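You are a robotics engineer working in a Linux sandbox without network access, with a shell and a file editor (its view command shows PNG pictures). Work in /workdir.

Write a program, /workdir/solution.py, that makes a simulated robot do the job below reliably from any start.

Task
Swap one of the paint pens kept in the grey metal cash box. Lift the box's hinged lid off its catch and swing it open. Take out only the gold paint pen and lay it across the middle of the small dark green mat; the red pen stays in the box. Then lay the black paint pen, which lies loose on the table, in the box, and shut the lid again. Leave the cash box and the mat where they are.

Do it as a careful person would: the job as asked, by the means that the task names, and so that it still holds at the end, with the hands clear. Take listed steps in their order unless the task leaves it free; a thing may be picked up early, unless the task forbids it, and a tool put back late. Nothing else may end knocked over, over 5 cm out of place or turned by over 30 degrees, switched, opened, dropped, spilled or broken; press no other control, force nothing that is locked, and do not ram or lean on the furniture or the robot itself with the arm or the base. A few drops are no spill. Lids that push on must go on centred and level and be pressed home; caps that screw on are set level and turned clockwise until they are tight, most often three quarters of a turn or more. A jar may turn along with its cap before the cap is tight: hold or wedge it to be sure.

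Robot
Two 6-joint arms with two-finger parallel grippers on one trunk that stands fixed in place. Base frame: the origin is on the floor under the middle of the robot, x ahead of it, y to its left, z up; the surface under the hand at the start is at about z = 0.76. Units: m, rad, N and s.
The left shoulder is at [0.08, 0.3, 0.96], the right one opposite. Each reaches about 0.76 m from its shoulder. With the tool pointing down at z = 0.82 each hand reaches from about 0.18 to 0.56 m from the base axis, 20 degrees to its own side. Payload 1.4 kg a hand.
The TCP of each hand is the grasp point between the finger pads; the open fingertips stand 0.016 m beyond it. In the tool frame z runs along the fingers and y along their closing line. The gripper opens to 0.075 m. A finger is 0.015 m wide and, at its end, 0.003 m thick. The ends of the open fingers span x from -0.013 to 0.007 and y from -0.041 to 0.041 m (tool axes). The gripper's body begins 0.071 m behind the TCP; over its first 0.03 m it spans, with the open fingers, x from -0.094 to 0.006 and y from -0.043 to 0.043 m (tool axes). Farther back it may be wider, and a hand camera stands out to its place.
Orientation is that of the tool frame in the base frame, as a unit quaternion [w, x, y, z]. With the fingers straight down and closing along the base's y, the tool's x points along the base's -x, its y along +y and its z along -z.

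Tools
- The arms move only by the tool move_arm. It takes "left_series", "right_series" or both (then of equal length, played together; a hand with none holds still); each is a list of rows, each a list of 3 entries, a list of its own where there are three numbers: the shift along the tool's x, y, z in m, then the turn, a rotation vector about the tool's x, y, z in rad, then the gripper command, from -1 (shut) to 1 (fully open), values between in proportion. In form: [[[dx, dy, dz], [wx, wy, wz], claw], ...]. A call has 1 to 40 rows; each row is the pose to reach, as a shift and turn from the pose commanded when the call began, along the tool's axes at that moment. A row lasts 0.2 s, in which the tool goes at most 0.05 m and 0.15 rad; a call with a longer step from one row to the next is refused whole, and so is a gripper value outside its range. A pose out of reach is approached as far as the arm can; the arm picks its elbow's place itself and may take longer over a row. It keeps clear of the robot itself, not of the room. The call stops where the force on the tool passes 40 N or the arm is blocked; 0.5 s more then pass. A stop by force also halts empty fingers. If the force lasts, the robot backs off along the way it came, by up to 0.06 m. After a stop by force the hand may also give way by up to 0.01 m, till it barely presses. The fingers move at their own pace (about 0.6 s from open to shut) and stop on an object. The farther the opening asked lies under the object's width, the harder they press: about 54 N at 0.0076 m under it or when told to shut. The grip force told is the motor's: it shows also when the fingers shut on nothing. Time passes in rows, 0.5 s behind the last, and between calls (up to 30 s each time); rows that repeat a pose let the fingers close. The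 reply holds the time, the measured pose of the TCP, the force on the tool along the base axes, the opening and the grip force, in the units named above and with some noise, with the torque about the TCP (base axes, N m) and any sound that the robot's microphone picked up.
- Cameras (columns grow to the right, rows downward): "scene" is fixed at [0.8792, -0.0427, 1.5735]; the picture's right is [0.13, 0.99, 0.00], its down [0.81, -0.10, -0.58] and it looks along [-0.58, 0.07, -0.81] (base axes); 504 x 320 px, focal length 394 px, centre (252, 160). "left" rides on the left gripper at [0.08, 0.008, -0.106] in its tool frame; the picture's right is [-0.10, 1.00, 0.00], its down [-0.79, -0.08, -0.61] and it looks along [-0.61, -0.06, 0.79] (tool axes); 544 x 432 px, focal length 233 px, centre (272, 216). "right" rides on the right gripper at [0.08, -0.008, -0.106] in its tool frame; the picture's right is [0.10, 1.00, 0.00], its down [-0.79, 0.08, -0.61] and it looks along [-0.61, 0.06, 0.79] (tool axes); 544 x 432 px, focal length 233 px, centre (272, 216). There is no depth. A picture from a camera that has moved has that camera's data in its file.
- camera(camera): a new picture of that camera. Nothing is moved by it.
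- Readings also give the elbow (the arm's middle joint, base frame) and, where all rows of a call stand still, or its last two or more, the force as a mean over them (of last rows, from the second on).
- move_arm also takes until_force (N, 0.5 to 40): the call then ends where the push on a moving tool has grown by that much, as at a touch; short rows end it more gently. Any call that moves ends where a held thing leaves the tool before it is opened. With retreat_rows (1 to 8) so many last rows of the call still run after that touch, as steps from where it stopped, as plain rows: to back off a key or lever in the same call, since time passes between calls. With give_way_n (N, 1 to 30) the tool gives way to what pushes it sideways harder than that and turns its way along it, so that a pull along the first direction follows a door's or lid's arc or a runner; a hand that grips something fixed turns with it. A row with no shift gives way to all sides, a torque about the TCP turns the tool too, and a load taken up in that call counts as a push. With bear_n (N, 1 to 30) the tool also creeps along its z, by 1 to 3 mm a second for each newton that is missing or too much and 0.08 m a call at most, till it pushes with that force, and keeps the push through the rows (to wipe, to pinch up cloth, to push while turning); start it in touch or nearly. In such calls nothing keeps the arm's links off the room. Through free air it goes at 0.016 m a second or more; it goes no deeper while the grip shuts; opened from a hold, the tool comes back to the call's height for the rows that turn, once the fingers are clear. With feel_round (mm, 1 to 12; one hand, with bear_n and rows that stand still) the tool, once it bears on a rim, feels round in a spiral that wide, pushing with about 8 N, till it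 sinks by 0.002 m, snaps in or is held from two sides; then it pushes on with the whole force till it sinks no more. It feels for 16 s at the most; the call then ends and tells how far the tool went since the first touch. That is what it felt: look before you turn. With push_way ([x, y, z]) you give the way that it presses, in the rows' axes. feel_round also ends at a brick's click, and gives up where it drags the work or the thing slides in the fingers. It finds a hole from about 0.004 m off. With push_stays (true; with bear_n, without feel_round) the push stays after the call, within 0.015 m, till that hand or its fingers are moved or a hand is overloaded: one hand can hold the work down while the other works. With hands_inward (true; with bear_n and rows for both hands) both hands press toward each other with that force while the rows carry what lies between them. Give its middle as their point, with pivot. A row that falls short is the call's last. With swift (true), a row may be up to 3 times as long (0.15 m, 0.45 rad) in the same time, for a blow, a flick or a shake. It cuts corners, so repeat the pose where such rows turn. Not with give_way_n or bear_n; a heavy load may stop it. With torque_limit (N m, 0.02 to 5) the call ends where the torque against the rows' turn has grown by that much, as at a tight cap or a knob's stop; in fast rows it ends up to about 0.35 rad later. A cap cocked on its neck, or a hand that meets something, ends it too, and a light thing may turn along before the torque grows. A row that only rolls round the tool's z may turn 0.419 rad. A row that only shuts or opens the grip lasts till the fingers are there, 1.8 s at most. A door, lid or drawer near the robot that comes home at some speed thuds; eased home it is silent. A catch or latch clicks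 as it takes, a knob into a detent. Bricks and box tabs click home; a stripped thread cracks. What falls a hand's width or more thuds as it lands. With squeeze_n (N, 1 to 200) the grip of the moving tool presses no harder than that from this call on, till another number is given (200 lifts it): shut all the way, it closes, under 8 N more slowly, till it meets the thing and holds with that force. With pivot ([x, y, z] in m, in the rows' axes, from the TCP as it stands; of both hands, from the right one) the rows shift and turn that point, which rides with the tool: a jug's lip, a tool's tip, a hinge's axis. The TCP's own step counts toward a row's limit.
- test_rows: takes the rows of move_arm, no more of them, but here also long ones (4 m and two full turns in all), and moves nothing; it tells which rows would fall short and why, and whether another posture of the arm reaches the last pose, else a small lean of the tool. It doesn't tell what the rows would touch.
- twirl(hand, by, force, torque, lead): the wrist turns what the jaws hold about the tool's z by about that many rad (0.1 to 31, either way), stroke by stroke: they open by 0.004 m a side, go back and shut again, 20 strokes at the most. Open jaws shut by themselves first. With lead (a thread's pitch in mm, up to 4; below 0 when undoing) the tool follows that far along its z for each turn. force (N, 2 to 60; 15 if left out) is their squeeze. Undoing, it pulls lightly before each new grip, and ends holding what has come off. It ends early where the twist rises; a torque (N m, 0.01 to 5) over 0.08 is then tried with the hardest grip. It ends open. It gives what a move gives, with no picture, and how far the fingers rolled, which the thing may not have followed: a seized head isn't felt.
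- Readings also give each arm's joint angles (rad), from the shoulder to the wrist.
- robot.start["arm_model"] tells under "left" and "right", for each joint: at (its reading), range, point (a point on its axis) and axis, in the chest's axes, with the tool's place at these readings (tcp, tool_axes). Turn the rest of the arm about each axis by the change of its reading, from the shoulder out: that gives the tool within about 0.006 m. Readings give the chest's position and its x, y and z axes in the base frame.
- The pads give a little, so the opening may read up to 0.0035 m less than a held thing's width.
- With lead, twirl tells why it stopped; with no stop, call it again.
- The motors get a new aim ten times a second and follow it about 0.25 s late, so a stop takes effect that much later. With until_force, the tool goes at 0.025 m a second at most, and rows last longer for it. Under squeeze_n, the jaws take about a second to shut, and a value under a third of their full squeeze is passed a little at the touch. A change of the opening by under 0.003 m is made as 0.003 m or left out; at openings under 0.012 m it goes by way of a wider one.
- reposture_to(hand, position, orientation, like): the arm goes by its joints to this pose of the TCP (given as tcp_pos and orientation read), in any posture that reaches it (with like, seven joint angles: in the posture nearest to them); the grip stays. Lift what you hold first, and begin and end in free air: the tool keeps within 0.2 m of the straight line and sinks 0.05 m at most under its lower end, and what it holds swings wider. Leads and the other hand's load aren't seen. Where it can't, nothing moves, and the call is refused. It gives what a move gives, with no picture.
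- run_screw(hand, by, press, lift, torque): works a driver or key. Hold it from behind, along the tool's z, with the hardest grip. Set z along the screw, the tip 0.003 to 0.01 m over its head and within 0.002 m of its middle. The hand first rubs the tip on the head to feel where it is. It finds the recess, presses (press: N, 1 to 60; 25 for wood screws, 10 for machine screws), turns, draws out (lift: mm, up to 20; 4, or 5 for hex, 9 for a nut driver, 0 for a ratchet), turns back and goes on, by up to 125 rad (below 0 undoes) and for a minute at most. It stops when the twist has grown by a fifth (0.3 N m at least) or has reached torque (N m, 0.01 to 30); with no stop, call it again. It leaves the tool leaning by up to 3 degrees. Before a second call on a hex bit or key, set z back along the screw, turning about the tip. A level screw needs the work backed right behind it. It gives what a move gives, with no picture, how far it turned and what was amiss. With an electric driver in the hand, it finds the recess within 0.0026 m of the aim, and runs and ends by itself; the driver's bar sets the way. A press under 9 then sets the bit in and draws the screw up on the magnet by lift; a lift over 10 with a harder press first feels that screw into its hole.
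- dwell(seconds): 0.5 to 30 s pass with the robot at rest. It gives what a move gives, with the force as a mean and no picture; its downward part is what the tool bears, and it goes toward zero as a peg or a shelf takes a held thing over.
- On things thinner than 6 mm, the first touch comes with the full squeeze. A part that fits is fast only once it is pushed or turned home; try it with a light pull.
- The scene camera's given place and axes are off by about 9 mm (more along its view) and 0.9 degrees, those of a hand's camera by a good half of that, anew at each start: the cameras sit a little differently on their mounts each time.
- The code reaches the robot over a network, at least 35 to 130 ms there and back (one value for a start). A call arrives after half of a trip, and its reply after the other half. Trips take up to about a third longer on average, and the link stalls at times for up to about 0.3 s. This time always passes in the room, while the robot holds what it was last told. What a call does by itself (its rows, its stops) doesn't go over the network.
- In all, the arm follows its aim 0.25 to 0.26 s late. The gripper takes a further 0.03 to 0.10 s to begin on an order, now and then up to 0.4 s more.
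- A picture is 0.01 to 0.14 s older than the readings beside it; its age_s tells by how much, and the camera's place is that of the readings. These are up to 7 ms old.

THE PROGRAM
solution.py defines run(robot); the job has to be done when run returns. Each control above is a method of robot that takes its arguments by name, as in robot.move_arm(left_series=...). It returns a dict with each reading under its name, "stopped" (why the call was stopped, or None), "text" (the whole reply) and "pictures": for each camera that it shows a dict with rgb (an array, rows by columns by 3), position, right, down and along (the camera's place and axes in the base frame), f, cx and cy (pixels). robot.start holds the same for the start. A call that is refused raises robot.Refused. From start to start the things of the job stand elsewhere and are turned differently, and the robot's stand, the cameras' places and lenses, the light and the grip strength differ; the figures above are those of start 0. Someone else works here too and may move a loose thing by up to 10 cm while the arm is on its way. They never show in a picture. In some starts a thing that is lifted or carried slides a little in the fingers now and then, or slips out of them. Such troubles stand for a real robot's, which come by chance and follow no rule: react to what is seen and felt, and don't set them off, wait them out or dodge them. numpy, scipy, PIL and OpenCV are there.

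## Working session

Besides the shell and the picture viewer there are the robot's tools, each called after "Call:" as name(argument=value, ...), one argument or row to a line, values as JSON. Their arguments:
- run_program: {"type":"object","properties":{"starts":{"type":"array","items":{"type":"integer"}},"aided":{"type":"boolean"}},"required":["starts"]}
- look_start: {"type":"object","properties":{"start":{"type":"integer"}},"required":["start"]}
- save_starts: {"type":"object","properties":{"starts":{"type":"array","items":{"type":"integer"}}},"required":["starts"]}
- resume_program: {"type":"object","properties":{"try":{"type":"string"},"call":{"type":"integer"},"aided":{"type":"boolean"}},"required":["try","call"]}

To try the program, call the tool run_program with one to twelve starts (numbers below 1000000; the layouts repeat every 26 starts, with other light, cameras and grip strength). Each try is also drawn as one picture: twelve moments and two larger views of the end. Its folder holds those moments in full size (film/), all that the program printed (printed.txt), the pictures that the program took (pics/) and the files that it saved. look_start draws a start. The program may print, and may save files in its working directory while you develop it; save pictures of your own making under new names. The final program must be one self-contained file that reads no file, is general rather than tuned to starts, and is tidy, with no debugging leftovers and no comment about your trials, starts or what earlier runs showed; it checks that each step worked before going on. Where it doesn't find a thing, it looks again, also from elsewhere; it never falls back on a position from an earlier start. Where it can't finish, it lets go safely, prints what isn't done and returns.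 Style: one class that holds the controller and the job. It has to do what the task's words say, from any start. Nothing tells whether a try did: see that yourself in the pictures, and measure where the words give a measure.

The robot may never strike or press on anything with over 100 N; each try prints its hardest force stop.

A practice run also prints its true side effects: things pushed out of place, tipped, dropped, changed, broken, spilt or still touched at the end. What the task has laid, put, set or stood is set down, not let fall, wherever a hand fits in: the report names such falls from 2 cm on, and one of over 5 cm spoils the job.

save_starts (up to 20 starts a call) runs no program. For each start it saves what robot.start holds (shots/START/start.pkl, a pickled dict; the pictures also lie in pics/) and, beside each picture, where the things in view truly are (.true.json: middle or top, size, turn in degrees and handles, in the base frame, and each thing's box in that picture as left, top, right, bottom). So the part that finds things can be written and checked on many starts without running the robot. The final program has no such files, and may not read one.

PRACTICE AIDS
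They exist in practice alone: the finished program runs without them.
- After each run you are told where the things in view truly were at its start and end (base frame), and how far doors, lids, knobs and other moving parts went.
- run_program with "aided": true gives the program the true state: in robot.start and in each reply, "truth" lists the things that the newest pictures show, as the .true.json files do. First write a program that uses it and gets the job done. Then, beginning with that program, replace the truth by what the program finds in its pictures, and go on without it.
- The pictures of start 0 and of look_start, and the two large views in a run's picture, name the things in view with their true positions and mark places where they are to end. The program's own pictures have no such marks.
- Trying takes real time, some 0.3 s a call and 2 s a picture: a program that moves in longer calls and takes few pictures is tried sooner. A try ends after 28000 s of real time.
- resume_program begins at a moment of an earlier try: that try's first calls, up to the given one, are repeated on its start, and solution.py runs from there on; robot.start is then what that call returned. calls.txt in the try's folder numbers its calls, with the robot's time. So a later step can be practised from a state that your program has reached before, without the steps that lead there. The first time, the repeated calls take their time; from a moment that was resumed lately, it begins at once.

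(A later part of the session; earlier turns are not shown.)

```bash
cd /workdir/src; cat 00_head.py 02_vision.py
```

```text
"""Swap the gold paint pen in the cash box for the black one on the table."""
from contextlib import suppress
from itertools import product

import cv2
import numpy as np
from scipy.optimize import least_squares
from scipy.spatial.transform import Rotation

HANDS = ("left", "right")
JOINTS = [0, 1, 3, 4, 5, 6]                               # the readings that are real joints
STIFFNESS = np.array([80.0, 80, 80, 10, 10, 10])          # N m / rad
FRICTION = np.array([0.4, 1.0, 1.1, 0.13, 0.1, 0.1])      # N m
WOBBLE = (-1.5, 1.5, -1.2, 1.2, -0.9, 0.9, -0.6, 0.6, 0)  # in shares of the friction
ELBOW = 3
BEFORE_BOX = [0.2, 0.8, 0, 1.9, -0.5, 0.5, 0.8]           # postures that seed the inverse kinematics
BEHIND_BOX = [0, 1, 0, 1.4, 1, 0.7, 1.4]
BEHIND_LID = [0.1, 0, 0, 2.2, 0, 1, -0.3]
OVER_TABLE = [0.4, 0.8, 0, 1.4, 1, 1.5, 0.4]
SHOULDER = np.array([0.08, -0.3, 0.96])                   # the right one
UP = np.array([0.0, 0.0, 1.0])
DOWN = np.diag([-1.0, 1.0, -1.0])
TIP = np.array([-0.003, 0.0, 0.016])                      # between the fingertips, tool frame
HEEL = np.array([0.004, -0.0375, 0.016])                  # corner of the right hand's lower finger
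TABLE = 0.76
WALL = 0.084                                              # the cash box's half width
HINGE = np.array([0.0, 0.086, 0.054])                     # in the box's frame
LEVER_X = -0.013                                          # where along the lip the finger levers
LID_DEPTH = 0.024                                         # from the lid's rim to its ceiling
PROPPED = 11                                              # degrees that the lid is open on the finger

PEN = 0.138                                               # a paint pen's length
PEN_RADIUS = 0.006
PEN_GAP = 0.034                                           # the opening that comes down round a pen
LOOSE_GAP = 0.022                                         # and that which cages it without a grip
TILTS = range(0, 35, 5)                                   # degrees that the hand may lean to reach it
STUB = 0.03                                               # how much of a held pen sticks out behind
CARRY = TABLE + 0.095                                     # the fingertips' height over the box's walls
BENCH = np.array([0.45, -0.1, TABLE])                     # the middle of where things may lie
VANTAGES = [(0.36, -0.14), (0.36, -0.32), (0.5, -0.3), (0.5, -0.14)]


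def turn(axis, degrees):
    return Rotation.from_euler(axis, degrees, degrees=True).as_matrix()


def rotvec(matrix):
    return Rotation.from_matrix(matrix).as_rotvec()


def rotmat(vector):
    return Rotation.from_rotvec(vector).as_matrix()


def pointing(azimuth, tilt, roll=0.0):
    """Fingers down, tilted toward the azimuth, then rolled about that direction."""
    return turn("z", azimuth) @ turn("x", roll) @ turn("y", -tilt) @ DOWN


def azimuth_of(vector):
    return np.degrees(np.arctan2(vector[1], vector[0]))


def heading(axes):
    """The azimuth of a hand that points down."""
    return azimuth_of(axes[:, 1]) - 90


def angle_between(first, second):
    return abs((first - second + 180) % 360 - 180)


def alike(first, second, distance):
    """Whether two poses differ by less than this distance and by a small turn."""
    return (np.linalg.norm(np.subtract(first[0], second[0])) < distance
            and np.linalg.norm(rotvec(first[1] @ second[1].T)) < 0.25)


def claw_for(gap):
    return float(np.clip(gap / 0.0375 - 1, -1, 1))


def foot_on(ends, point):
    """The point of the line through two ends that lies nearest to this one."""
    along = ends[1] - ends[0]
    return ends[0] + along * ((point - ends[0]) @ along) / (along @ along)


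def distance_to(ends, points):
    """How far points lie from the stretch between two ends, seen from above."""
    along, rays = (ends[1] - ends[0])[:2], (points - ends[0])[..., :2]
    share = np.clip(rays @ along / (along @ along), 0, 1)
    return np.linalg.norm(rays - share[..., None] * along, axis=-1)


def placed(point, axes, offset=TIP):
    """The TCP pose that puts a point of the tool at a point of the room."""
    return np.asarray(point, float) - axes @ offset, axes


def block(length, width, corner, levels):
    """The corner points of a rounded block, from levels of (height, inset)."""
    return np.array([[sx * (length / 2 - inset - dx), sy * (width / 2 - inset - dy), z]
                     for z, inset in levels for sx in (-1, 1) for sy in (-1, 1)
                     for dx, dy in ((0, corner), (0.3 * corner, 0.3 * corner), (corner, 0))])


SHUT_BOX = block(0.247, 0.168, 0.008, [(0, 0.007), (0.054, 0), (0.072, 0.001), (0.08, 0.008)])
OPEN_BOX = block(0.247, 0.168, 0.008, [(0, 0.007), (0.053, 0)])
OPEN_LID = HINGE + (block(0.247, 0.168, 0, [(0, 0), (0.026, 0)]) - [0, HINGE[1], 0]) @ turn("x", -105).T
MAT = block(0.08, 0.05, 0, [(0.002, 0)])
PLATE = np.array([[x, y, z] for x in (-0.094, 0.008) for y in (-0.075, 0.075) for z in (-0.062, -0.1)])


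def finger(gap, side):
    """Points along the three edges of one finger from its tip up, in the tool frame."""
    return np.array([[x, side * (gap / 2 + y), TIP[2] - up] for up in np.arange(0, 0.085, 0.006)
                     for x, y in ((0.007, 0), (0.007, np.interp(up, [0, 0.03, 0.07], [0.003, 0.007, 0.023])),
                                  (-0.007 - 0.75 * up, 0))])


def project(view, points):
    rays = points - view["position"]
    scale = view["f"] / np.maximum(rays @ view["along"], 0.01)
    return np.stack([view["cx"] - 0.5 + scale * (rays @ view["right"]),
                     view["cy"] - 0.5 + scale * (rays @ view["down"])], -1)


def sample(image, pixels):
    return cv2.remap(image, np.float32(pixels), None, cv2.INTER_LINEAR, borderValue=np.nan)


def tints(view):
    """The logarithms of red, green and blue against those of the table."""
    image = cv2.GaussianBlur(np.float32(view["rgb"]), (0, 0), 0.7) + 6
    low, high = np.percentile(image[..., 1], [80, 95])
    table = np.median(image[(image[..., 1] >= low) & (image[..., 1] <= high)], axis=0)
    return np.moveaxis(np.log(image / table), 2, 0)


def masked(view, solids):
    """The picture with these convex solids left out."""
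    hidden = np.zeros(view["rgb"].shape[:2], np.uint8)
    for points in solids:
        cv2.fillConvexPoly(hidden, cv2.convexHull(np.int32(project(view, points))), 1)
    return {**view, "hidden": view.get("hidden", False) | (cv2.dilate(hidden, np.ones((5, 5))) > 0)}


def unhidden(view, image):
    return np.float32(np.where(view.get("hidden", False), np.nan, image))


def evidence(view, colour):
    """For each pixel, from -1 to 1, whether it has this colour."""
    red, green, blue = tints(view)
    if colour == "grey":
        score = np.clip((blue - red - 0.12 * green - 0.085) / 0.05, -1, 1) * np.clip(green / 0.3 + 4.5, 0, 1)
    elif colour == "green":
        score = np.min([2 * green - red - blue - 0.15, green - red + 0.08, green - blue - 0.03,
                        -green - 0.55], axis=0) / 0.1
    elif colour == "gold":
        score = np.minimum(green - blue - 0.35, red - green + 0.05) / 0.15
    elif colour == "red":
        score = (red - green - 0.55) / 0.2
    else:
        against = cv2.morphologyEx(green, cv2.MORPH_BLACKHAT, np.ones((31, 31)))
        score = np.min([-green - 1.1, against - 0.45, 0.6 - 2 * abs(green - red)], axis=0) / 0.2
    return unhidden(view, np.clip(score, -1, 1))


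def from_above(view, score, centre, reach, pitch):
    """The score as it lies on the level plane through the centre, and the points of that plane."""
    steps = np.arange(-reach, reach, pitch)
    points = centre + np.stack(np.meshgrid(steps, steps, [0.0]), -1)[:, :, 0]
    return np.nan_to_num(sample(score, project(view, points))), points


def best_patch(view, score, centre, reach, length, width, most_yaw=90):
    """The rectangle near the centre that stands out most: its contrast, middle and yaw."""
    pitch = min(width / 6, length / 25)
    plan, points = from_above(view, score, centre, reach + length / 2, pitch)
    steps = pitch * np.arange(-round(0.7 * length / pitch), round(0.7 * length / pitch) + 1)
    x, y = np.meshgrid(steps, steps)
    near = np.linalg.norm(points - centre, axis=2) < reach
    best = (-np.inf,)
    for yaw in range(-most_yaw, most_yaw, 5):
        c, s = np.cos(np.radians(yaw)), np.sin(np.radians(yaw))
        beyond = np.maximum(abs(c * x + s * y) - length / 2, abs(c * y - s * x) - width / 2)
        inside, around = beyond < 0, (beyond > 0.002) & (beyond < 0.002 + 0.1 * length)
        match = cv2.filter2D(plan, -1, np.float32(inside / inside.sum() - around / around.sum()) / 2)
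        spot = np.unravel_index(np.argmax(np.where(near, match, -1)), match.shape)
        best = max(best, (match[spot], yaw, spot))
    return best[0], points[best[2]], best[1]


def outline(view, corners):
    """Points round the outline that a solid shows, and the picture's way inward at each."""
    pixels = project(view, corners)
    hull = cv2.convexHull(np.float32(pixels), returnPoints=False)[:, 0]
    sides = pixels[np.roll(hull, -1)] - pixels[hull]
    lengths = np.linalg.norm(sides, axis=1)
    side, share = np.divmod(np.interp(np.arange(0.5, 200) / 200, np.r_[0, lengths.cumsum() / lengths.sum()],
                                      range(len(hull) + 1)), 1)
    side = np.int32(side)
    first, last = corners[hull[side]], corners[np.roll(hull, -1)[side]]
    return first + share[:, None] * (last - first), sides[side, ::-1] * [-1, 1] / lengths[side, None]


def fit_outline(view, solid, centre, yaw, doubt):
    """Move a solid, by about the doubt in each of six ways, until its outline lies on edges.

    Gives how well it fits, from 0 to 1, its centre and its axes.
    """
    red, green, blue = tints(view)
    shade = unhidden(view, 3 * (blue - red) - green)
    centre, axes = np.r_[centre[:2], TABLE], turn("z", yaw)
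    random, scatter = np.random.default_rng(0), np.diag(np.square(doubt))
    widest = max(0.5 * doubt[0] * view["f"] / np.linalg.norm(centre - view["position"]), 1.2)
    for width in np.geomspace(widest, 1.2, 16):
        rim, inward = outline(view, centre + solid @ axes.T)
        soft = cv2.GaussianBlur(shade, (2 * round(width) + 1,) * 2, 0.6 * width)
        moves = random.multivariate_normal(np.zeros(6), scatter, 1500)
        pixels = project(view, centre + moves[:, None, :3] + (rim - centre) @ rotmat(-moves[:, 3:]))
        inner, outer = (sample(soft, pixels + side * width * inward) for side in (1, -1))
        contrast = np.tanh(np.nan_to_num(inner - outer) / 0.5).mean(1)
        best = moves[np.argsort(contrast)[-100:]]
        centre, axes = centre + best.mean(0)[:3], rotmat(best.mean(0)[3:]) @ axes
        scatter = 1.3 * np.cov(best.T)
    return contrast.max(), centre, axes


def find_box(view, centre, reach):
    """The shut cash box's centre and yaw."""
    contrast, middle, yaw = best_patch(view, evidence(view, "grey"), np.r_[centre[:2], TABLE + 0.075],
                                       reach, 0.25, 0.17, 45)
    if contrast < 0.25:
        return None
    _, middle, axes = fit_outline(view, SHUT_BOX, middle, yaw, [0.015, 0.015, 0, 0, 0, 0.08])
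    return middle, azimuth_of(axes[:, 0])


def find_mat(view, centre, reach, known=None):
    """The two ends of the mat's short middle line; in glare it is found only about its known ends."""
    pen = cv2.dilate(np.uint8(evidence(view, "gold") > 0), np.ones((7, 7))) > 0
    view = {**view, "hidden": pen | view.get("hidden", False)}
    contrast, middle, yaw = best_patch(view, evidence(view, "green"), np.r_[centre[:2], TABLE],
                                       reach, 0.08, 0.05)
    guesses = [(middle, yaw), (middle, yaw + 90)] if contrast > 0.25 else []
    least = 0.2 if guesses else 0.3
    if known is not None:
        guesses.append((known.mean(0), azimuth_of(known[1] - known[0]) - 90))
    fits = [fit_outline(view, MAT, *guess, [0.007, 0.007, 0, 0, 0, 0.1]) for guess in guesses]
    contrast, middle, axes = max(fits, key=lambda fit: fit[0], default=(0, None, None))
    return middle + np.outer([-0.025, 0.025], axes[:, 1]) if contrast > least else None


def find_pen(view, colour, centre, reach, least=0.4):
    """The two ends of what shows of a pen near the centre, the one nearer the camera first."""
    score = evidence(view, colour)
    contrast, middle, yaw = best_patch(view, score, centre, reach, PEN, 0.012)
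    if contrast < least:
        return None
    plan, points = from_above(view, score, middle, 0.7 * PEN, 0.001)
    along = turn("z", yaw)[:, 0]
    for _ in range(2):
        band = np.abs((points - middle) @ np.cross(UP, along)) < 0.01
        pieces = cv2.morphologyEx(np.uint8(band & (plan > 0)), cv2.MORPH_CLOSE, np.ones((7, 7)))
        count, labels, stats, _ = cv2.connectedComponentsWithStats(pieces)
        if count < 2:
            return None
        body = points[labels == 1 + np.argmax(stats[1:, cv2.CC_STAT_AREA])]
        middle = body.mean(0)
        along = np.linalg.svd(body - middle, full_matrices=False)[2][0]
    ends = middle + np.outer(np.percentile((body - middle) @ along, [0.2, 99.8]), along)
    return ends[np.argsort(np.linalg.norm(ends - view["position"], axis=1))]
```

```bash
cd /workdir/src; cat 05_class.py 10_motion.py 20_sight.py
```

```text
class PenSwap:
    def __init__(self, robot):
        self.robot = robot
        self.now = robot.start
        self.model = robot.start["arm_model"]
        self.datum = {hand: np.zeros(3) for hand in HANDS}    # how far the readings are off, as felt
        self.aim = {hand: self.pose(hand) for hand in HANDS}
        self.adrift = False                               # whether the commands in self.aim are in doubt
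        self.claw = {hand: 1.0 for hand in HANDS}
        self.rest = {hand: placed([0.3, side * 0.34, TABLE + 0.16], DOWN) for hand, side in zip(HANDS, (1, -1))}
        self.mount = np.zeros(3)                          # correction of the right camera's place
        self.wrist = np.zeros(3)                          # correction of the right wrist's angles
        self.skew = np.zeros(3)                           # correction of the scene camera's place
        self.box_centre, self.box_axes = None, None
        self.tray = None                                  # the open box as the right camera sees it
        self.front, self.rear = None, None                # where the hands clamp the box
        self.handle_shift = np.zeros(3)                   # how far off the left hand found the handle
        self.seen = {}                                    # the ends of each pen and of the mat
        self.laid = {}                                    # of each pen once lifted, whether it was set down
        self.tilt, self.stub = 0, STUB                    # how the pen is held
        self.clicked = False

    # ------------------------------------------------------------------ kinematics

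    def pose(self, hand):
        w, x, y, z = self.now[hand + "_orientation"]
        return self.now[hand + "_tcp_pos"] - self.datum[hand], Rotation.from_quat([x, y, z, w]).as_matrix()

    def point(self, hand, offset=TIP):
        position, axes = self.pose(hand)
        return position + axes @ offset

    def angles(self, hand):
        return np.array(self.now[hand + "_joint angles"])

    def gap(self, hand):
        return self.now[hand + "_finger_gap"]

    def forward(self, hand, angles):
        """TCP position, tool axes and Jacobian at these joint angles."""
        arm = self.model[hand]
        axes, shift, lines = np.eye(3), np.zeros(3), []
        for j in JOINTS:
            axis, centre = np.array(arm["axis"][j]), np.array(arm["point"][j])
            axis /= np.linalg.norm(axis)
            lines.append((axes @ axis, axes @ centre + shift))
            step = rotmat(axis * (angles[j] - arm["at"][j]))
            shift, axes = shift + axes @ (centre - step @ centre), axes @ step
        tcp = axes @ arm["tcp"] + shift
        jacobian = np.array([np.r_[np.cross(a, tcp - c), a] for a, c in lines]).T
        return tcp + self.now["chest position"], axes @ np.transpose(arm["tool_axes"]), jacobian

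    def inverse(self, hand, pose, seed=None):
        """Joint angles for a pose and their least distance from a limit (-1 if out of reach)."""
        angles = self.angles(hand) if seed is None else np.array(seed, float)
        low, high = np.transpose(self.model[hand]["range"])
        for _ in range(40):
            position, axes, jacobian = self.forward(hand, angles)
            error = np.r_[pose[0] - position, rotvec(pose[1] @ axes.T)]
            if np.abs(error).max() < 2e-4:
                return angles, np.minimum(angles - low, high - angles)[JOINTS].min()
            step = np.linalg.solve(jacobian.T @ jacobian + 1e-4 * np.eye(6), jacobian.T @ error)
            angles[JOINTS] += step * min(1.0, 0.4 / np.abs(step).max())
            angles = np.clip(angles, low, high)
        return angles, -1.0

    def reaches(self, hand, pose, seed):
        angles, margin = self.inverse(hand, pose, seed)
        return margin > 0.15 and angles[ELBOW] > 0.6

    def reachable(self, hand, poses, seed):
        """The first of these poses that the arm reaches with room to spare."""
        for pose in poses:
            if self.reaches(hand, pose, seed):
                return pose
        raise RuntimeError(f"a place is out of the {hand} arm's reach")

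    def straining(self, hand, pose, wrench=np.zeros(6), torques=0.0):
        """The command under which the soft arm, at a pose, exerts a wrench and further joint torques."""
        angles = self.inverse(hand, pose)[0]
        before, before_axes, jacobian = self.forward(hand, angles)
        angles[JOINTS] += (jacobian.T @ wrench + torques) / STIFFNESS
        after, after_axes, _ = self.forward(hand, angles)
        return pose[0] + after - before, after_axes @ before_axes.T @ pose[1]

    def pushing(self, hand, point, axes, force, offset=TIP):
        """The command under which a point of the tool pushes with this force at this point."""
        return self.straining(hand, placed(point, axes, offset), np.r_[force, np.cross(axes @ offset, force)])

    # ------------------------------------------------------------------ motion

    def rows(self, hand, path):
        origin, axes = self.aim[hand]
        return [[(axes.T @ (p - origin)).tolist(), rotvec(axes.T @ r).tolist(), self.claw[hand]] for p, r in path]

    def play(self, paths, **options):
        """Run lists of poses; false if the robot stopped or cut the call short."""
        for first in range(0, max(map(len, paths.values())), 40):
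            series = {hand + "_series": self.rows(hand, path[first:first + 40]) for hand, path in paths.items()}
            self.now = self.robot.move_arm(**series, **options)
            self.clicked |= "click" in self.now["text"]
            short = "out of reach" in self.now["text"]
            self.adrift |= short
            cut = short or self.now["stopped"]
            for hand, path in paths.items():
                self.aim[hand] = self.pose(hand) if cut else path[first:first + 40][-1]
            if cut:
                return False
        return True

    def glide(self, *stations, step=0.04, swing=0.13, hold=0, **options):
        """Move the commands of one hand or both along straight lines from station to station."""
        paths = {hand: [self.aim[hand]] for hand in stations[0]}
        for goals in stations:
            starts = {hand: paths[hand][-1] for hand in goals}
            moves = {hand: (p - starts[hand][0], rotvec(starts[hand][1].T @ r))
                     for hand, (p, r) in goals.items()}
            rows = max(int(max(np.linalg.norm(d) / step, np.linalg.norm(w) / swing)) + 1
                       for d, w in moves.values())
            for hand, (d, w) in moves.items():
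                paths[hand] += [(starts[hand][0] + s * d, starts[hand][1] @ rotmat(s * w))
                                for s in np.arange(1, rows + 1) / rows]
        return self.play({hand: path[1:] + path[-1:] * hold for hand, path in paths.items()}, **options)

    def travel(self, goals, seeds=None):
        """Move through free air with all joints turning evenly, which keeps them in range."""
        ends = {}
        for hand, goal in goals.items():
            start = self.inverse(hand, self.aim[hand])[0]
            end, margin = self.inverse(hand, goal, (seeds or {}).get(hand, start))
            if margin < 0:
                raise RuntimeError(f"a pose is out of the {hand} arm's reach")
            ends[hand] = start, end
        rows = 1
        while True:
            paths = {hand: [self.forward(hand, a + (b - a) * i / rows)[:2] for i in range(rows + 1)]
                     for hand, (a, b) in ends.items()}
            worst = max(max(np.linalg.norm(q - p) / 0.045, np.linalg.norm(rotvec(r.T @ s)) / 0.14)
                        for path in paths.values() for (p, r), (q, s) in zip(path, path[1:]))
            if worst <= 1:
                return self.play({hand: path[1:] for hand, path in paths.items()})
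            rows = max(rows + 1, int(rows * worst))

    def settle(self, goals):
        """Glide to poses and work the joints free of their friction with a dying wobble."""
        return self.glide(goals, *[{hand: self.straining(hand, goal, torques=share * FRICTION)
                                    for hand, goal in goals.items()} for share in WOBBLE])

    def realign(self):
        """After a row that fell short, learn in free air where the right hand is commanded to."""
        if self.adrift:
            self.adrift = False
            self.settle({"right": self.aim["right"]})
            self.aim["right"] = self.pose("right")

    def set_gap(self, hand, gap, **options):
        self.claw[hand] = claw_for(gap)
        self.play({hand: [self.aim[hand]] * 3}, **options)

    # ------------------------------------------------------------------ sight

    def picture(self, camera):
        return dict(self.robot.camera(camera=camera)["pictures"][camera])

    def scene_view(self):
        view = self.picture("scene")
        view["position"] = view["position"] + self.skew
        return view

    def hand_view(self):
        """A picture from the right hand, its camera's place corrected and the gripper masked."""
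        view = self.picture("right")
        position, axes = self.pose("right")
        view["position"] = view["position"] + axes @ self.mount - self.datum["right"]
        fingers = [finger(self.gap("right"), side) for side in (-1, 1)]
        parts = [points[:18] for points in fingers] + [points[15:] for points in fingers] + [PLATE]
        view = masked(view, [position + part @ axes.T for part in parts])
        tips, lean = self.point("right"), rotmat(self.wrist_axes() @ self.wrist)
        view["position"] = tips + lean @ (view["position"] - tips)
        return {**view, **{axis: lean @ view[axis] for axis in ("right", "down", "along")}}

    def wrist_axes(self):
        return self.forward("right", self.angles("right"))[2][3:, 3:]

    def level_by(self, view, solid, centre, yaw):
        """Learn how the right hand truly leans from the box, which stands level; gives its centre and yaw."""
        _, centre, axes = fit_outline(view, solid, centre, yaw, [0.012, 0.012, 0.012, 0.05, 0.05, 0.04])
        tips, lean = self.point("right"), np.cross(axes[:, 2], UP)
        centre = tips + rotmat(lean) @ (centre - tips)
        wrist = self.wrist + np.linalg.solve(self.wrist_axes(), lean)
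        self.note(f"level {np.degrees(lean).round(1)} {np.degrees(wrist).round(1)} {centre.round(3)} {azimuth_of(axes[:, 0]):.1f}")
        if np.linalg.norm(wrist) > 0.2 or abs(centre[2] - TABLE) > 0.035:
            return None
        self.wrist = wrist
        return centre, azimuth_of(axes[:, 0])

    def fit_mount(self, view, dark):
        """Correct the right camera's place by where the open fingertips show; true if they fit."""
        position, axes = self.pose("right")
        tips = position + np.array([[0.007, -0.039, 0.013], [0.007, 0.039, 0.013]]) @ axes.T
        labels = cv2.connectedComponents(np.uint8(dark))[1]
        shown = []
        for u, v in np.int32(project(view, tips)):
            window = labels[v - 30:v + 45, u - 30:u + 30]
            if not window[-5:].any():
                return False
            rows, columns = np.nonzero(window == 1 + np.bincount(window[-5:].ravel())[1:].argmax())
            shown.append([u - 30 + columns[rows < rows.min() + 3].mean(), v - 30.5 + rows.min()])
        fit = least_squares(lambda shift: (project(view, tips - axes @ shift) - shown).ravel(), np.zeros(3))
        if np.abs(fit.fun).max() > 2 or np.linalg.norm(fit.x) > 0.035:
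            return False
        self.mount = fit.x
        return True

    def sight_fingers(self):
        """Draw the hands back, and tell the right fingers from the changing ground behind them."""
        dark = tints(self.robot.start["pictures"]["right"])[1] < -1.1
        for shift in ([0, 0, 0], [0.05, 0.08, 0], [0.1, -0.04, 0]):
            self.glide({**self.rest, "right": (self.rest["right"][0] + shift, DOWN)})
            view = self.picture("right")
            dark &= tints(view)[1] < -1.1
            if self.fit_mount(view, dark):
                return

    def rise(self, height=CARRY):
        """Draw the right fingertips straight up to a height."""
        self.glide({"right": placed([*self.point("right")[:2], height], self.pose("right")[1])}, step=0.02)
        self.realign()

    def hover(self, point, axes):
        """Bring the right fingertips to a point, passing over the box's walls on the way."""
        stations = [placed(point, axes)]
        here = self.point("right")
        if not alike(([*here[:2], point[2]], self.aim["right"][1]), (point, axes), 0.035):
            if here[2] < CARRY - 0.02:
                self.rise()
            if point[2] < CARRY:
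                stations.insert(0, placed([*point[:2], CARRY], axes))
        self.glide(*[{"right": station} for station in stations])
        self.realign()

    def vantage(self, point, height):
        """The most upright pose of the right hand in which its camera sees round a point."""
        return self.reachable("right", [
            placed([point[0] - 0.003 * (tilt - 5), point[1], TABLE + height], pointing(0, tilt, tilt / 3))
            for tilt in range(0, 50, 5)], OVER_TABLE)

    def look_at(self, point, height=0.12):
        self.claw["right"] = 1.0 if not self.holding() else self.claw["right"]
        position, axes = self.vantage(point, height)
        self.hover(position + axes @ TIP, axes)
        return self.hand_view()

    def clear_view(self):
        """A picture of the scene with the right hand out of the way."""
        self.hover(self.rest["right"][0] + DOWN @ TIP, DOWN)
        return self.scene_view()

    def locate_box(self):
        """Find the shut box from afar, then place it from close above."""
        afar = find_box(self.picture("scene"), BENCH + [0, 0.15, 0], 0.3)
        guesses = [] if afar is None else [afar[0]]
        guesses += [np.array([0.48, y, TABLE]) for y in (0.0, 0.12)]
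        for guess in guesses:
            for _ in range(3):
                view = self.look_at(guess + [-0.05, -0.02, 0], 0.145)
                near = find_box(view, guess, 0.13)
                near = near and self.level_by(view, SHUT_BOX, *near)
                if near is None:
                    break
                moved, guess, yaw = np.linalg.norm(near[0] - guess), np.r_[near[0][:2], TABLE], near[1]
                if moved < 0.04:
                    if afar is not None and np.linalg.norm(guess - afar[0]) < 0.07:
                        self.skew, yaw = guess - afar[0], np.clip(afar[1], yaw - 4, yaw + 4)
                    self.box_centre, self.box_axes = guess, turn("z", yaw)
                    return
        raise RuntimeError("the cash box is not to be seen")

    def find_black(self, view, centre, reach):
        """Shadows in the box and on the mat look much like the black pen: there it has to stand out clearly."""
        ends = find_pen(view, "black", centre, reach, 0.62) if "black" in self.laid else None
        if ends is not None:
            return ends
        solids = [self.tray[0] + 1.08 * solid @ self.tray[1].T for solid in (OPEN_BOX, OPEN_LID)]
        if "mat" in self.seen:
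            solids.append(self.middle("mat") + MAT @ turn("z", self.bearing("mat") - 90).T)
        return find_pen(masked(view, solids), "black", centre, reach)

    def spot(self, thing, view, centre, reach):
        """Look for a pen or the mat in one picture, and note where it is."""
        centre = np.r_[centre[:2], self.ground(centre) + PEN_RADIUS]
        if thing == "mat":
            ends = find_mat(view, centre, reach, self.seen.get(thing))
        elif thing == "black":
            ends = self.find_black(view, centre, reach)
        else:
            ends = find_pen(view, thing, centre, reach)
        if ends is not None:
            self.seen[thing] = ends
        return ends is not None

    def middle(self, thing):
        return self.seen[thing].mean(0)

    def bearing(self, thing):
        return azimuth_of(self.seen[thing][1] - self.seen[thing][0])

    def look_into_box(self):
        """Place the open box and the red pen as the right camera sees them; gives the picture."""
        view = self.look_at(self.on_box(-0.04, -0.02, 0))
        if self.spot("red", view, self.box_centre, 0.1):
            centre, axes = self.tray = self.tray or (self.box_centre, self.box_axes)
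            fit = self.level_by(view, OPEN_BOX, centre, azimuth_of(axes[:, 0]))
            if fit:
                self.shift_datum(fit[0][2] - TABLE)
                self.tray = np.r_[fit[0][:2], TABLE], turn("z", fit[1])
                view = self.hand_view()
                self.spot("red", view, self.box_centre, 0.1)
        return view

    def in_tray(self, points, margin=0.0):
        x, y, _ = np.abs((points - self.tray[0]) @ self.tray[1]).T
        return np.all((x < 0.121 + margin) & (y < 0.081 + margin))

    def ground(self, point):
        """The height of the table, or of the box's floor, under a point."""
        return TABLE + 0.004 * (self.tray is None or self.in_tray(point))

    def confirm(self, thing):
        """Look from above at where a thing was seen last; gives the picture if it shows there."""
        for _ in range(3):
            guess = self.middle(thing)
            view = self.look_into_box() if self.in_tray(guess) else self.look_at(guess)
            if not self.spot(thing, view, guess, 0.14):
                return None
            if np.linalg.norm(self.middle(thing) - guess) < 0.04:
                break
        return view

    def survey(self, thing):
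        """Find a thing where it was, else anywhere; gives a picture of it from above."""
        looks = [self.scene_view, self.look_into_box]
        looks += [lambda place=place: self.look_at(place, 0.18) for place in VANTAGES]
        looks += [self.clear_view]
        view = self.confirm(thing) if thing in self.seen else None
        for look in looks:
            if view is not None:
                break
            if self.spot(thing, look(), BENCH, 0.33):
                view = self.confirm(thing)
        if view is None:
            raise RuntimeError(f"the {thing}{' pen' * (thing != 'mat')} is not to be seen")
        return view
```

```bash
cd /workdir/src; cat 30_catch.py 40_lid.py 60_job.py dev.py
```

```text
    # ------------------------------------------------------------------ the catch

    def on_box(self, x, y, z):
        """A point given in the box's frame: x along it, y from the lock to the hinge, z up."""
        return self.box_centre + self.box_axes @ [x, y, z]

    def in_box(self, point):
        return self.box_axes.T @ (point - self.box_centre)

    def heel(self):
        """Where the corner of the right hand's lower finger is, in the box's frame."""
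        return self.in_box(self.point("right", HEEL))

    def blade(self, roll):
        """Right hand facing the lock, one edge of its lower finger raised by roll degrees."""
        roll, pitch, skew = np.radians([roll, 15 + 0.45 * roll, 11])
        edge = np.array([np.sqrt(np.cos(roll) ** 2 - np.sin(skew) ** 2), -np.sin(skew), np.sin(roll)])
        azimuth = np.arctan2(edge[1], edge[0]) + np.arccos(np.tan(pitch) * edge[2] / np.hypot(*edge[:2]))
        along = np.cos(pitch) * np.array([np.cos(azimuth), np.sin(azimuth), -np.tan(pitch)])
        return self.box_axes @ np.array([-edge, np.cross(along, -edge), along]).T

    def backing(self, point):
        """Left hand behind the box, its open fingers as square to the rear wall as reach allows."""
        poses = [placed(self.on_box(*point), self.box_axes @ pointing(90 + yaw, -54))
                 for yaw in range(0, 25, 4)]
        return self.reachable("left", poses, BEHIND_BOX)

    def clamp(self, *stages, step=0.012):
        """Squeeze the box between the hands, by stages of (squeeze, lift, roll); gives the contacts."""
        backing = self.backing(self.rear)[1]
        self.glide(*[{"right": self.pushing("right", self.on_box(*self.front), self.blade(roll),
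                                            self.box_axes @ [0, squeeze, lift], HEEL),
                      "left": self.pushing("left", self.on_box(*self.rear), backing,
                                           self.box_axes @ [0, -squeeze, -0.14 * squeeze])}
                     for squeeze, lift, roll in stages], step=step, swing=0.07)
        self.note(f"clamp {stages[-1]}")
        return self.heel(), self.in_box(self.point("left"))

    def beside_box(self, clearance, height):
        return {"right": placed(self.on_box(LEVER_X, -WALL - clearance, height), self.blade(0), HEEL),
                "left": self.backing([LEVER_X, WALL + clearance, height + 0.004])}

    def close_in(self):
        """Bring the hands to either side of the box, the right finger below the lid's lip."""
        for attempt in range(3):
            if attempt:
                self.withdraw()
            self.locate_box()
            self.travel(self.beside_box(0.06, 0.11), {"right": BEFORE_BOX, "left": BEHIND_BOX})
            again = find_box(self.scene_view(), self.box_centre, 0.13)
            self.note(f"again {again and (again[0] - self.box_centre).round(3)}")
            if again is None or np.linalg.norm(again[0] - self.box_centre) < 0.025:
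                break
        self.glide(self.beside_box(0.05, 0.04))
        self.settle(self.beside_box(0.035, 0.04))
        self.front = np.array([LEVER_X, -WALL - 0.035, 0.04])
        self.rear = np.array([LEVER_X, WALL + 0.035, 0.044])

    def touch_walls(self):
        """Creep in from both sides, too lightly to slide the box; true if both hands come to touch it."""
        for squeeze in (2.8, 5.0):
            for _ in range(16):
                front, rear = self.clamp((squeeze, 0, 0))
                moved = max(front[1] - self.front[1], self.rear[1] - rear[1])
                self.front[1], self.rear[1] = front[1], rear[1]
                if moved < 0.001:
                    break
        if abs(self.rear[1] - self.front[1] - 2 * WALL) > 0.025:
            return False
        shift = np.array([0, (self.front[1] + self.rear[1]) / 2, 0])
        self.box_centre = self.on_box(*shift)
        self.front, self.rear = self.front - shift, self.rear - shift
        return True

    def seat_finger(self):
        """Raise the right finger, just off the wall, until the lip stops it; false if nothing does."""
        wall, risen = self.front[1], np.inf
        self.front[1] = wall - 0.004
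        self.clamp((0, 0, 0))
        while risen > 0.001 and self.front[2] < 0.086:
            front, _ = self.clamp((0, 4.5, 0))
            risen, self.front[2] = front[2] - self.front[2], front[2]
        self.front[1] = wall
        return risen <= 0.001

    def tighten(self, squeeze):
        """Build up the squeeze, allowing for the fingers' flex; false if the finger slips in under the lid."""
        for share in (0.5, 1.0):
            front, rear = self.clamp((share * squeeze, 3.5, 0))
            flex = (front[1] - self.front[1] + self.rear[1] - rear[1]) / 2
            if flex > 0.006:
                return False
            self.front[1] += flex
            self.rear[1] -= flex
        return True

    def lever_catch(self, squeeze):
        """Roll the finger between wall and lip, and ease off once the catch gives; gives the last roll."""
        seat, roll = self.front[2], 0
        if self.tighten(squeeze):
            pressed, roll = self.heel(), 20
            front, _ = self.clamp((squeeze, 3, 10), (squeeze, 3, roll))
            if abs(front[2] - seat - 0.002) < 0.009 and front[1] < pressed[1] + 0.008:
                self.clamp((0.9 * squeeze, 3, 28), (0.75 * squeeze, 3, 35), (0.6 * squeeze, 3.5, 41),
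                           (0.3 * squeeze, 4.5, 41), (1.0, 4.5, 41))
                return 41
        self.front[2] = max(self.heel()[2], seat)
        self.clamp((1.0, 4.5, roll), step=0.03)
        return roll

    def prop_lid(self, seat, roll):
        """Raise the loose lid and slide the finger in; true if it then sinks lower than the lid's top."""
        wall = self.front[1]
        for _ in range(7):
            self.front[2] = self.heel()[2]
            if self.front[2] > seat + 0.02:
                for inward, upward, stage in ((0.012, 0.018, (2.0, 2.5, 25)), (0.018, 0.022, (1.5, 2.5, 5)),
                                              (0.018, 0.014, (1.0, 0, 5))):
                    self.front[1:] = wall + inward, seat + upward
                    front, _ = self.clamp(stage)
                return front[1] > wall + 0.005 and front[2] < seat + 0.022
            self.clamp((2.0, 4.5, roll))
        return False

    def release_catch(self, squeeze):
        """Lift the lid off its catch and prop it on the right finger; true if it lies there."""
        self.close_in()
        if self.touch_walls():
            walls = self.front[1], self.rear[1]
            if self.seat_finger():
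                seat, roll = self.front[2], self.lever_catch(squeeze)
            else:
                seat, roll = self.front[2] - 0.021, 0
            self.front[1], self.rear[1] = walls
            if self.prop_lid(seat, roll):
                return True
        self.glide(self.beside_box(0.04, self.heel()[2]), step=0.015)
        return False

    # ------------------------------------------------------------------ the lid

    def on_lid(self, angle, x, radius, height):
        """A point of the lid, by its distance from the hinge and its height over the rim."""
        return self.on_box(*(HINGE + turn("x", -angle) @ [x, -radius, height]))

    def under_lid(self, angle):
        """The right hand's pose with its lower finger bearing the lid from inside."""
        share = np.clip((angle - PROPPED) / 30, 0, 1)
        axes = rotmat(self.box_axes @ np.radians([19 * share, 0, 0])) @ self.blade(5)
        return placed(self.on_lid(angle, LEVER_X, 0.152 - 0.006 * share, LID_DEPTH * share ** 2),
                      axes, HEEL)

    def behind_lid(self, angle, away=0.0):
        """The left hand's pose with its shut fingers on the outside of the raised lid."""
        return placed(self.on_lid(angle, -0.02, 0.14, LID_DEPTH + 0.004 + away),
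                      self.box_axes @ pointing(-45, 60))

    def sweep(self, hand, pose_at, start, end, pace=3.0):
        angles = np.linspace(start, end, int(abs(end - start) / pace) + 2)[1:]
        self.glide(*[{hand: pose_at(angle)} for angle in angles])
        self.note(f"sweep {hand} {end}")

    def open_lid(self):
        """Push the propped lid over its balance point and ease it onto its stop."""
        self.glide({"left": self.backing([LEVER_X, WALL + 0.03, 0.06])},
                   {"left": self.backing([LEVER_X, WALL + 0.05, 0.12])})
        self.claw["left"] = -0.9
        self.travel({"left": self.behind_lid(97)}, {"left": BEHIND_LID})
        self.sweep("right", self.under_lid, PROPPED, 89)
        self.sweep("left", self.behind_lid, 97, 116, 2.0)

    def handle(self, angle, away=0.0):
        return self.on_lid(angle, 0, HINGE[1], 0.031 + away) + self.handle_shift

    def at_handle(self, angle, away=0.0, lift=0.0):
        """The left hand's command at the lid's handle, pulling it up with lift newtons."""
        axes = self.box_axes @ turn("x", -angle) @ pointing(0, 35)
        return self.pushing("left", self.handle(angle, away), axes, lift * UP)

    def lower_lid(self):
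        """Tip the lid over onto the right finger and let it down on that; gives its angle."""
        self.sweep("left", self.behind_lid, 116, 68, 2.0)
        self.sweep("right", self.under_lid, 64, 22)
        if self.spot("red", self.scene_view(), self.box_centre, 0.08):
            raise RuntimeError("the lid has not come down")
        tip, axes = self.heel(), self.box_axes.T @ self.pose("right")[1]
        rim = tip - axes[:, 2] * (tip[1] + 0.077) / axes[1, 2]
        return np.degrees(np.arcsin((rim[2] - HINGE[2]) / 0.17))

    def take_handle(self, angle):
        """Grip the handle of the lowered lid with the left hand; true if it is between the fingers."""
        self.claw["left"], self.handle_shift = 0.2, np.zeros(3)
        self.travel({"left": self.at_handle(angle, 0.06)})
        for push in (2.0, 4.0):
            self.settle({"left": self.at_handle(angle, 0.025)})
            self.glide({"left": self.at_handle(angle, -0.003, -push)}, step=0.01, hold=1)
            self.set_gap("left", 0.005)
            self.note(f"handle {self.gap('left')} {self.now['left_grasp_force']}")
            if 0.006 < self.gap("left") < 0.012:
                self.handle_shift = self.point("left") - self.handle(angle)
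                return True
            self.set_gap("left", 0.06)
        return False

    def rest_lid(self, angle):
        """Take the lowered lid off the right finger and set it on its catch."""
        if self.take_handle(angle):
            self.glide({"left": self.at_handle(angle + 2, lift=5.0)}, step=0.008)
        position, axes = self.pose("right")
        self.glide({"right": (position + self.box_axes @ [0, -0.085, 0.004], axes)}, step=0.02)
        self.sweep("left", lambda a: self.at_handle(a, lift=2.0), angle, 0, 2.0)

    def press_lid(self):
        """Press ever harder at the handle until the catch clicks, and take the hands clear."""
        for push in (10.0, 20.0, 32.0):
            pressing = {"left": self.at_handle(0, lift=-push)}
            self.glide(pressing, pressing, pressing, {"left": self.at_handle(0)}, step=0.012)
            if self.clicked:
                break
        self.set_gap("left", 0.04)
        self.glide({"left": self.at_handle(0, 0.05)})
        self.note("shut")
        self.withdraw()
    # ------------------------------------------------------------------ the job

    def open_box(self):
        """Open the lid; the red pen in plain view shows that it stands open."""
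        for squeeze in (15, 20, 24, 20, 26):
            if self.release_catch(squeeze):
                self.open_lid()
                self.glide({"right": self.under_lid(55)})
                self.travel({"right": self.vantage(self.on_box(-0.04, -0.02, 0), 0.12)}, {"right": OVER_TABLE})
                view = self.look_into_box()
                if self.tray is not None:
                    self.spot("gold", view, self.box_centre, 0.1)
                    return
            self.withdraw()
        raise RuntimeError("the lid does not come open")

    def gold_offset(self):
        """Look how far the gold pen's middle lies from the mat's."""
        view = self.survey("gold")
        if self.in_tray(self.middle("gold")) or not self.spot("mat", view, self.middle("gold"), 0.05):
            return np.inf
        self.note(f"off {np.linalg.norm((self.middle('gold') - self.middle('mat'))[:2]):.4f}")
        return np.linalg.norm((self.middle("gold") - self.middle("mat"))[:2])

    def centre_gold(self, tolerance):
        """Move the gold pen until it has been laid over the middle of the mat."""
        for attempt in range(8):
            if self.gold_offset() < tolerance + 0.0015 * attempt and (self.laid.get("gold") or attempt > 4):
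                return
            if self.pick_up("gold", self.plan_on_mat):
                self.lay_on_mat()
        raise RuntimeError("the gold pen does not get onto the middle of the mat")

    def take_out_gold(self):
        self.survey("black")
        self.survey("mat")
        self.centre_gold(0.008)

    def put_in_black(self):
        """Move the black pen until it has been laid in the box, with the red one."""
        self.look_into_box()
        for attempt in range(8):
            self.survey("black")
            if self.in_tray(self.seen["black"], 0.006) and (self.laid.get("black") or attempt > 4):
                return
            if self.pick_up("black", self.plan_in_box):
                self.lay_in_box()
        raise RuntimeError("the black pen does not get into the box")

    def shut_box(self):
        """Lower the lid and press it home; its catch is heard to take."""
        self.look_into_box()
        self.shift_datum(-self.datum["right"][2])
        self.travel({"right": self.under_lid(55)}, {"right": BEFORE_BOX})
        self.glide({"right": self.under_lid(64)})
        self.clicked = False
        self.rest_lid(self.lower_lid())
        self.press_lid()
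        if not self.clicked:
            self.locate_box()
            self.clear_view()
            self.take_handle(0)
            self.press_lid()
        if not self.clicked:
            raise RuntimeError("the lid's catch has not clicked")

    def withdraw(self):
        """Draw both hands back along their fingers and take them to rest."""
        self.glide({hand: (position - 0.04 * axes[:, 2] + 0.03 * UP, axes)
                    for hand, (position, axes) in self.aim.items()})
        self.claw = {hand: 1.0 for hand in HANDS}
        self.travel(self.rest, {hand: OVER_TABLE for hand in HANDS})

    def let_go(self):
        """Set a held pen down where it is and take the hands clear."""
        self.set_gap("left", 0.04)
        if self.holding():
            self.touch_down(self.point("right"), self.pose("right")[1], self.point("right")[2] - TABLE)
            self.set_gap("right", LOOSE_GAP)
        if self.pose("right")[1][2, 2] < -0.8:
            self.rise()
        self.withdraw()

    def swap(self):
        steps = [("find the fingers in the hand's camera", self.sight_fingers),
                 ("open the cash box", self.open_box),
                 ("lay the gold pen across the mat", self.take_out_gold),
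                 ("lay the black pen in the box", self.put_in_black),
                 ("see that the gold pen still lies there", lambda: self.centre_gold(0.014)),
                 ("shut the lid", self.shut_box)]
        for index, (_, step) in enumerate(steps):
            try:
                step()
            except (RuntimeError, self.robot.Refused) as trouble:
                print(f"Stopped: {trouble}. Not done:", "; ".join(name for name, _ in steps[index:]))
                with suppress(RuntimeError, self.robot.Refused):
                    self.let_go()
                return
        print("The gold pen lies across the mat, the black pen is in the box and the lid is shut.")


import pickle, base64
np.set_printoptions(precision=4, suppress=True, linewidth=170)
class Dev(PenSwap):
    def __init__(self, robot, state=None):
        if state:
            self.__dict__.update(pickle.loads(base64.b64decode(state))); self.robot=robot; self.now={**self.now,**robot.start}
        else:
            super().__init__(robot); self.calls=0; self.seen={}
        self.states={}; self.remember(robot.start)
    def remember(self,r):
        t=r.get('truth') or []
        if isinstance(t,dict): t=t['things']
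        self.last=[x for x in t if 'centre' in x]
    def truth(self,name): return [x for x in self.last if x['name']==name]
    def save(self):
        d={k:v for k,v in self.__dict__.items() if k not in('robot','states','out','buf')}; d['now']={k:v for k,v in self.now.items() if k not in('pictures',)}
        self.states[self.now['clock']]=pickle.dumps(d); pickle.dump(self.states,open('states.pkl','wb'))
    def play(self,paths,**o):
        ok=super().play(paths,**o); self.remember(self.now); self.save()
        extra=[l for l in self.now['text'].split('\n') if not l.startswith(('stops so far','clock','left_','right_','chest','left joints','right joints'))]
        if extra: print('   ',self.now['clock'],[e[:150] for e in extra])
        return ok
    def picture(self,cam):
        r=self.robot.camera(camera=cam); self.remember(r); pic=r['pictures'][cam]; self.calls+=1
        d={k:v for k,v in {**self.now,**r}.items() if k!='pictures'}; d['pic']=dict(pic); d['box']=(getattr(self,'box_centre',None),getattr(self,'box_axes',None))
        d['mount']=self.mount; d['extra']=dict(wrist=self.wrist,datum=dict(self.datum),tray=self.tray,seen=dict(self.seen)); pickle.dump(d,open(f'{self.calls:02d}_{cam}.pkl','wb')); self.save(); return dict(pic)
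    def state(self):
        l=self.truth('cash box lid'); b=self.truth('cash box')
        if not(l and b): return ''
        self.first=getattr(self,'first',np.array(b[0]['centre'][:2]))
        return f"lid {l[0]['now']} box {((np.array(b[0]['centre'][:2])-self.box_centre[:2])*1000).round(0)} moved {((b[0]['centre'][:2]-self.first)*1000).round()} {b[0]['yaw']} {b[0]['tilt']}"
    def push_of(self, hand, offset=TIP):
        """The force that the tool exerts, from how far the joints trail their command."""
        (position, axes), (aim, aim_axes) = self.pose(hand), self.aim[hand]
        angles = self.angles(hand)
        here, here_axes, jacobian = self.forward(hand, angles)
        aimed = self.inverse(hand, (here + aim - position, aim_axes @ axes.T @ here_axes))[0]
        levers = jacobian[:3].T + np.cross(jacobian[3:].T, axes @ offset)
        torques = STIFFNESS * (aimed - angles)[JOINTS]
        return np.linalg.lstsq(levers / FRICTION[:, None], torques / FRICTION, rcond=None)[0]

    quiet=False
    def pens(self):
        return ' '.join(f"{t['name'][-3:]}{(np.array(t['centre'])*1000-[0,0,760]).round().astype(int).tolist()}/{t.get('yaw')}/{t.get('tilt')}" for t in self.last if t['name'] in('paint pen','small craft mat'))
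    def note(self,tag):
        if self.quiet: return
        if tag[:5]=='level': print(f"{self.now['clock']:.1f}",tag,self.truth('cash box')[0]['centre'] if self.truth('cash box') else ''); return
        if self.tray is not None and tag.split()[0] in('sink','grip','off','pen','test','stub','datum','level'):
            if tag[:4]!='test' or 'short' in tag: print(f"{self.now['clock']:.1f}",tag[:30] if tag[0]=='t' else tag,self.pens() if tag[0] not in 'st' else '')
            return
        print(f"{self.now['clock']:.1f}",tag,'R',(self.in_box(self.point('right',HEEL))*1000).round(1),self.push_of('right',HEEL).round(1),'L',(self.in_box(self.point('left'))*1000).round(0),self.push_of('left').round(0),self.state())
    def spot(self,thing,view,centre,reach):
        ok=super().spot(thing,view,centre,reach)
        if not self.quiet: print(f"{self.now['clock']:.1f} pic {self.calls} spot",thing,(self.seen[thing][:,:2]*1000).round().ravel() if ok else None)
        return ok
    def cheapest(self,ch):
        r=super().cheapest(ch)
        if not self.quiet: print('    plan',(r[0]*1000).round(),[(round(float(c[0]),1),np.round(c[2]).tolist()) for c in ch if c[1] is r[0] and c[2] is r[2]])
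        return r
    def true_box(self):
        b=self.truth('cash box')[0]; self.box_centre=np.r_[b['centre'][:2],TABLE]; self.box_axes=turn('z',b['yaw'])
    def report(self):
        sys.stdout=self.out; open('log.txt','w').write(self.buf.getvalue())
        print('\n'.join(l[:170] for l in self.buf.getvalue().split('\n') if any(k in l for k in('off ','Stopped','The gold','None','grip',"['",'again','handle','Error','shut R'))))
import sys,io,traceback
def logged(c,f):
    c.out=sys.stdout; c.buf=sys.stdout=io.StringIO()
    try: f()
    except Exception: print(traceback.format_exc()); print(traceback.format_exc(),file=c.out)
    c.report()
```

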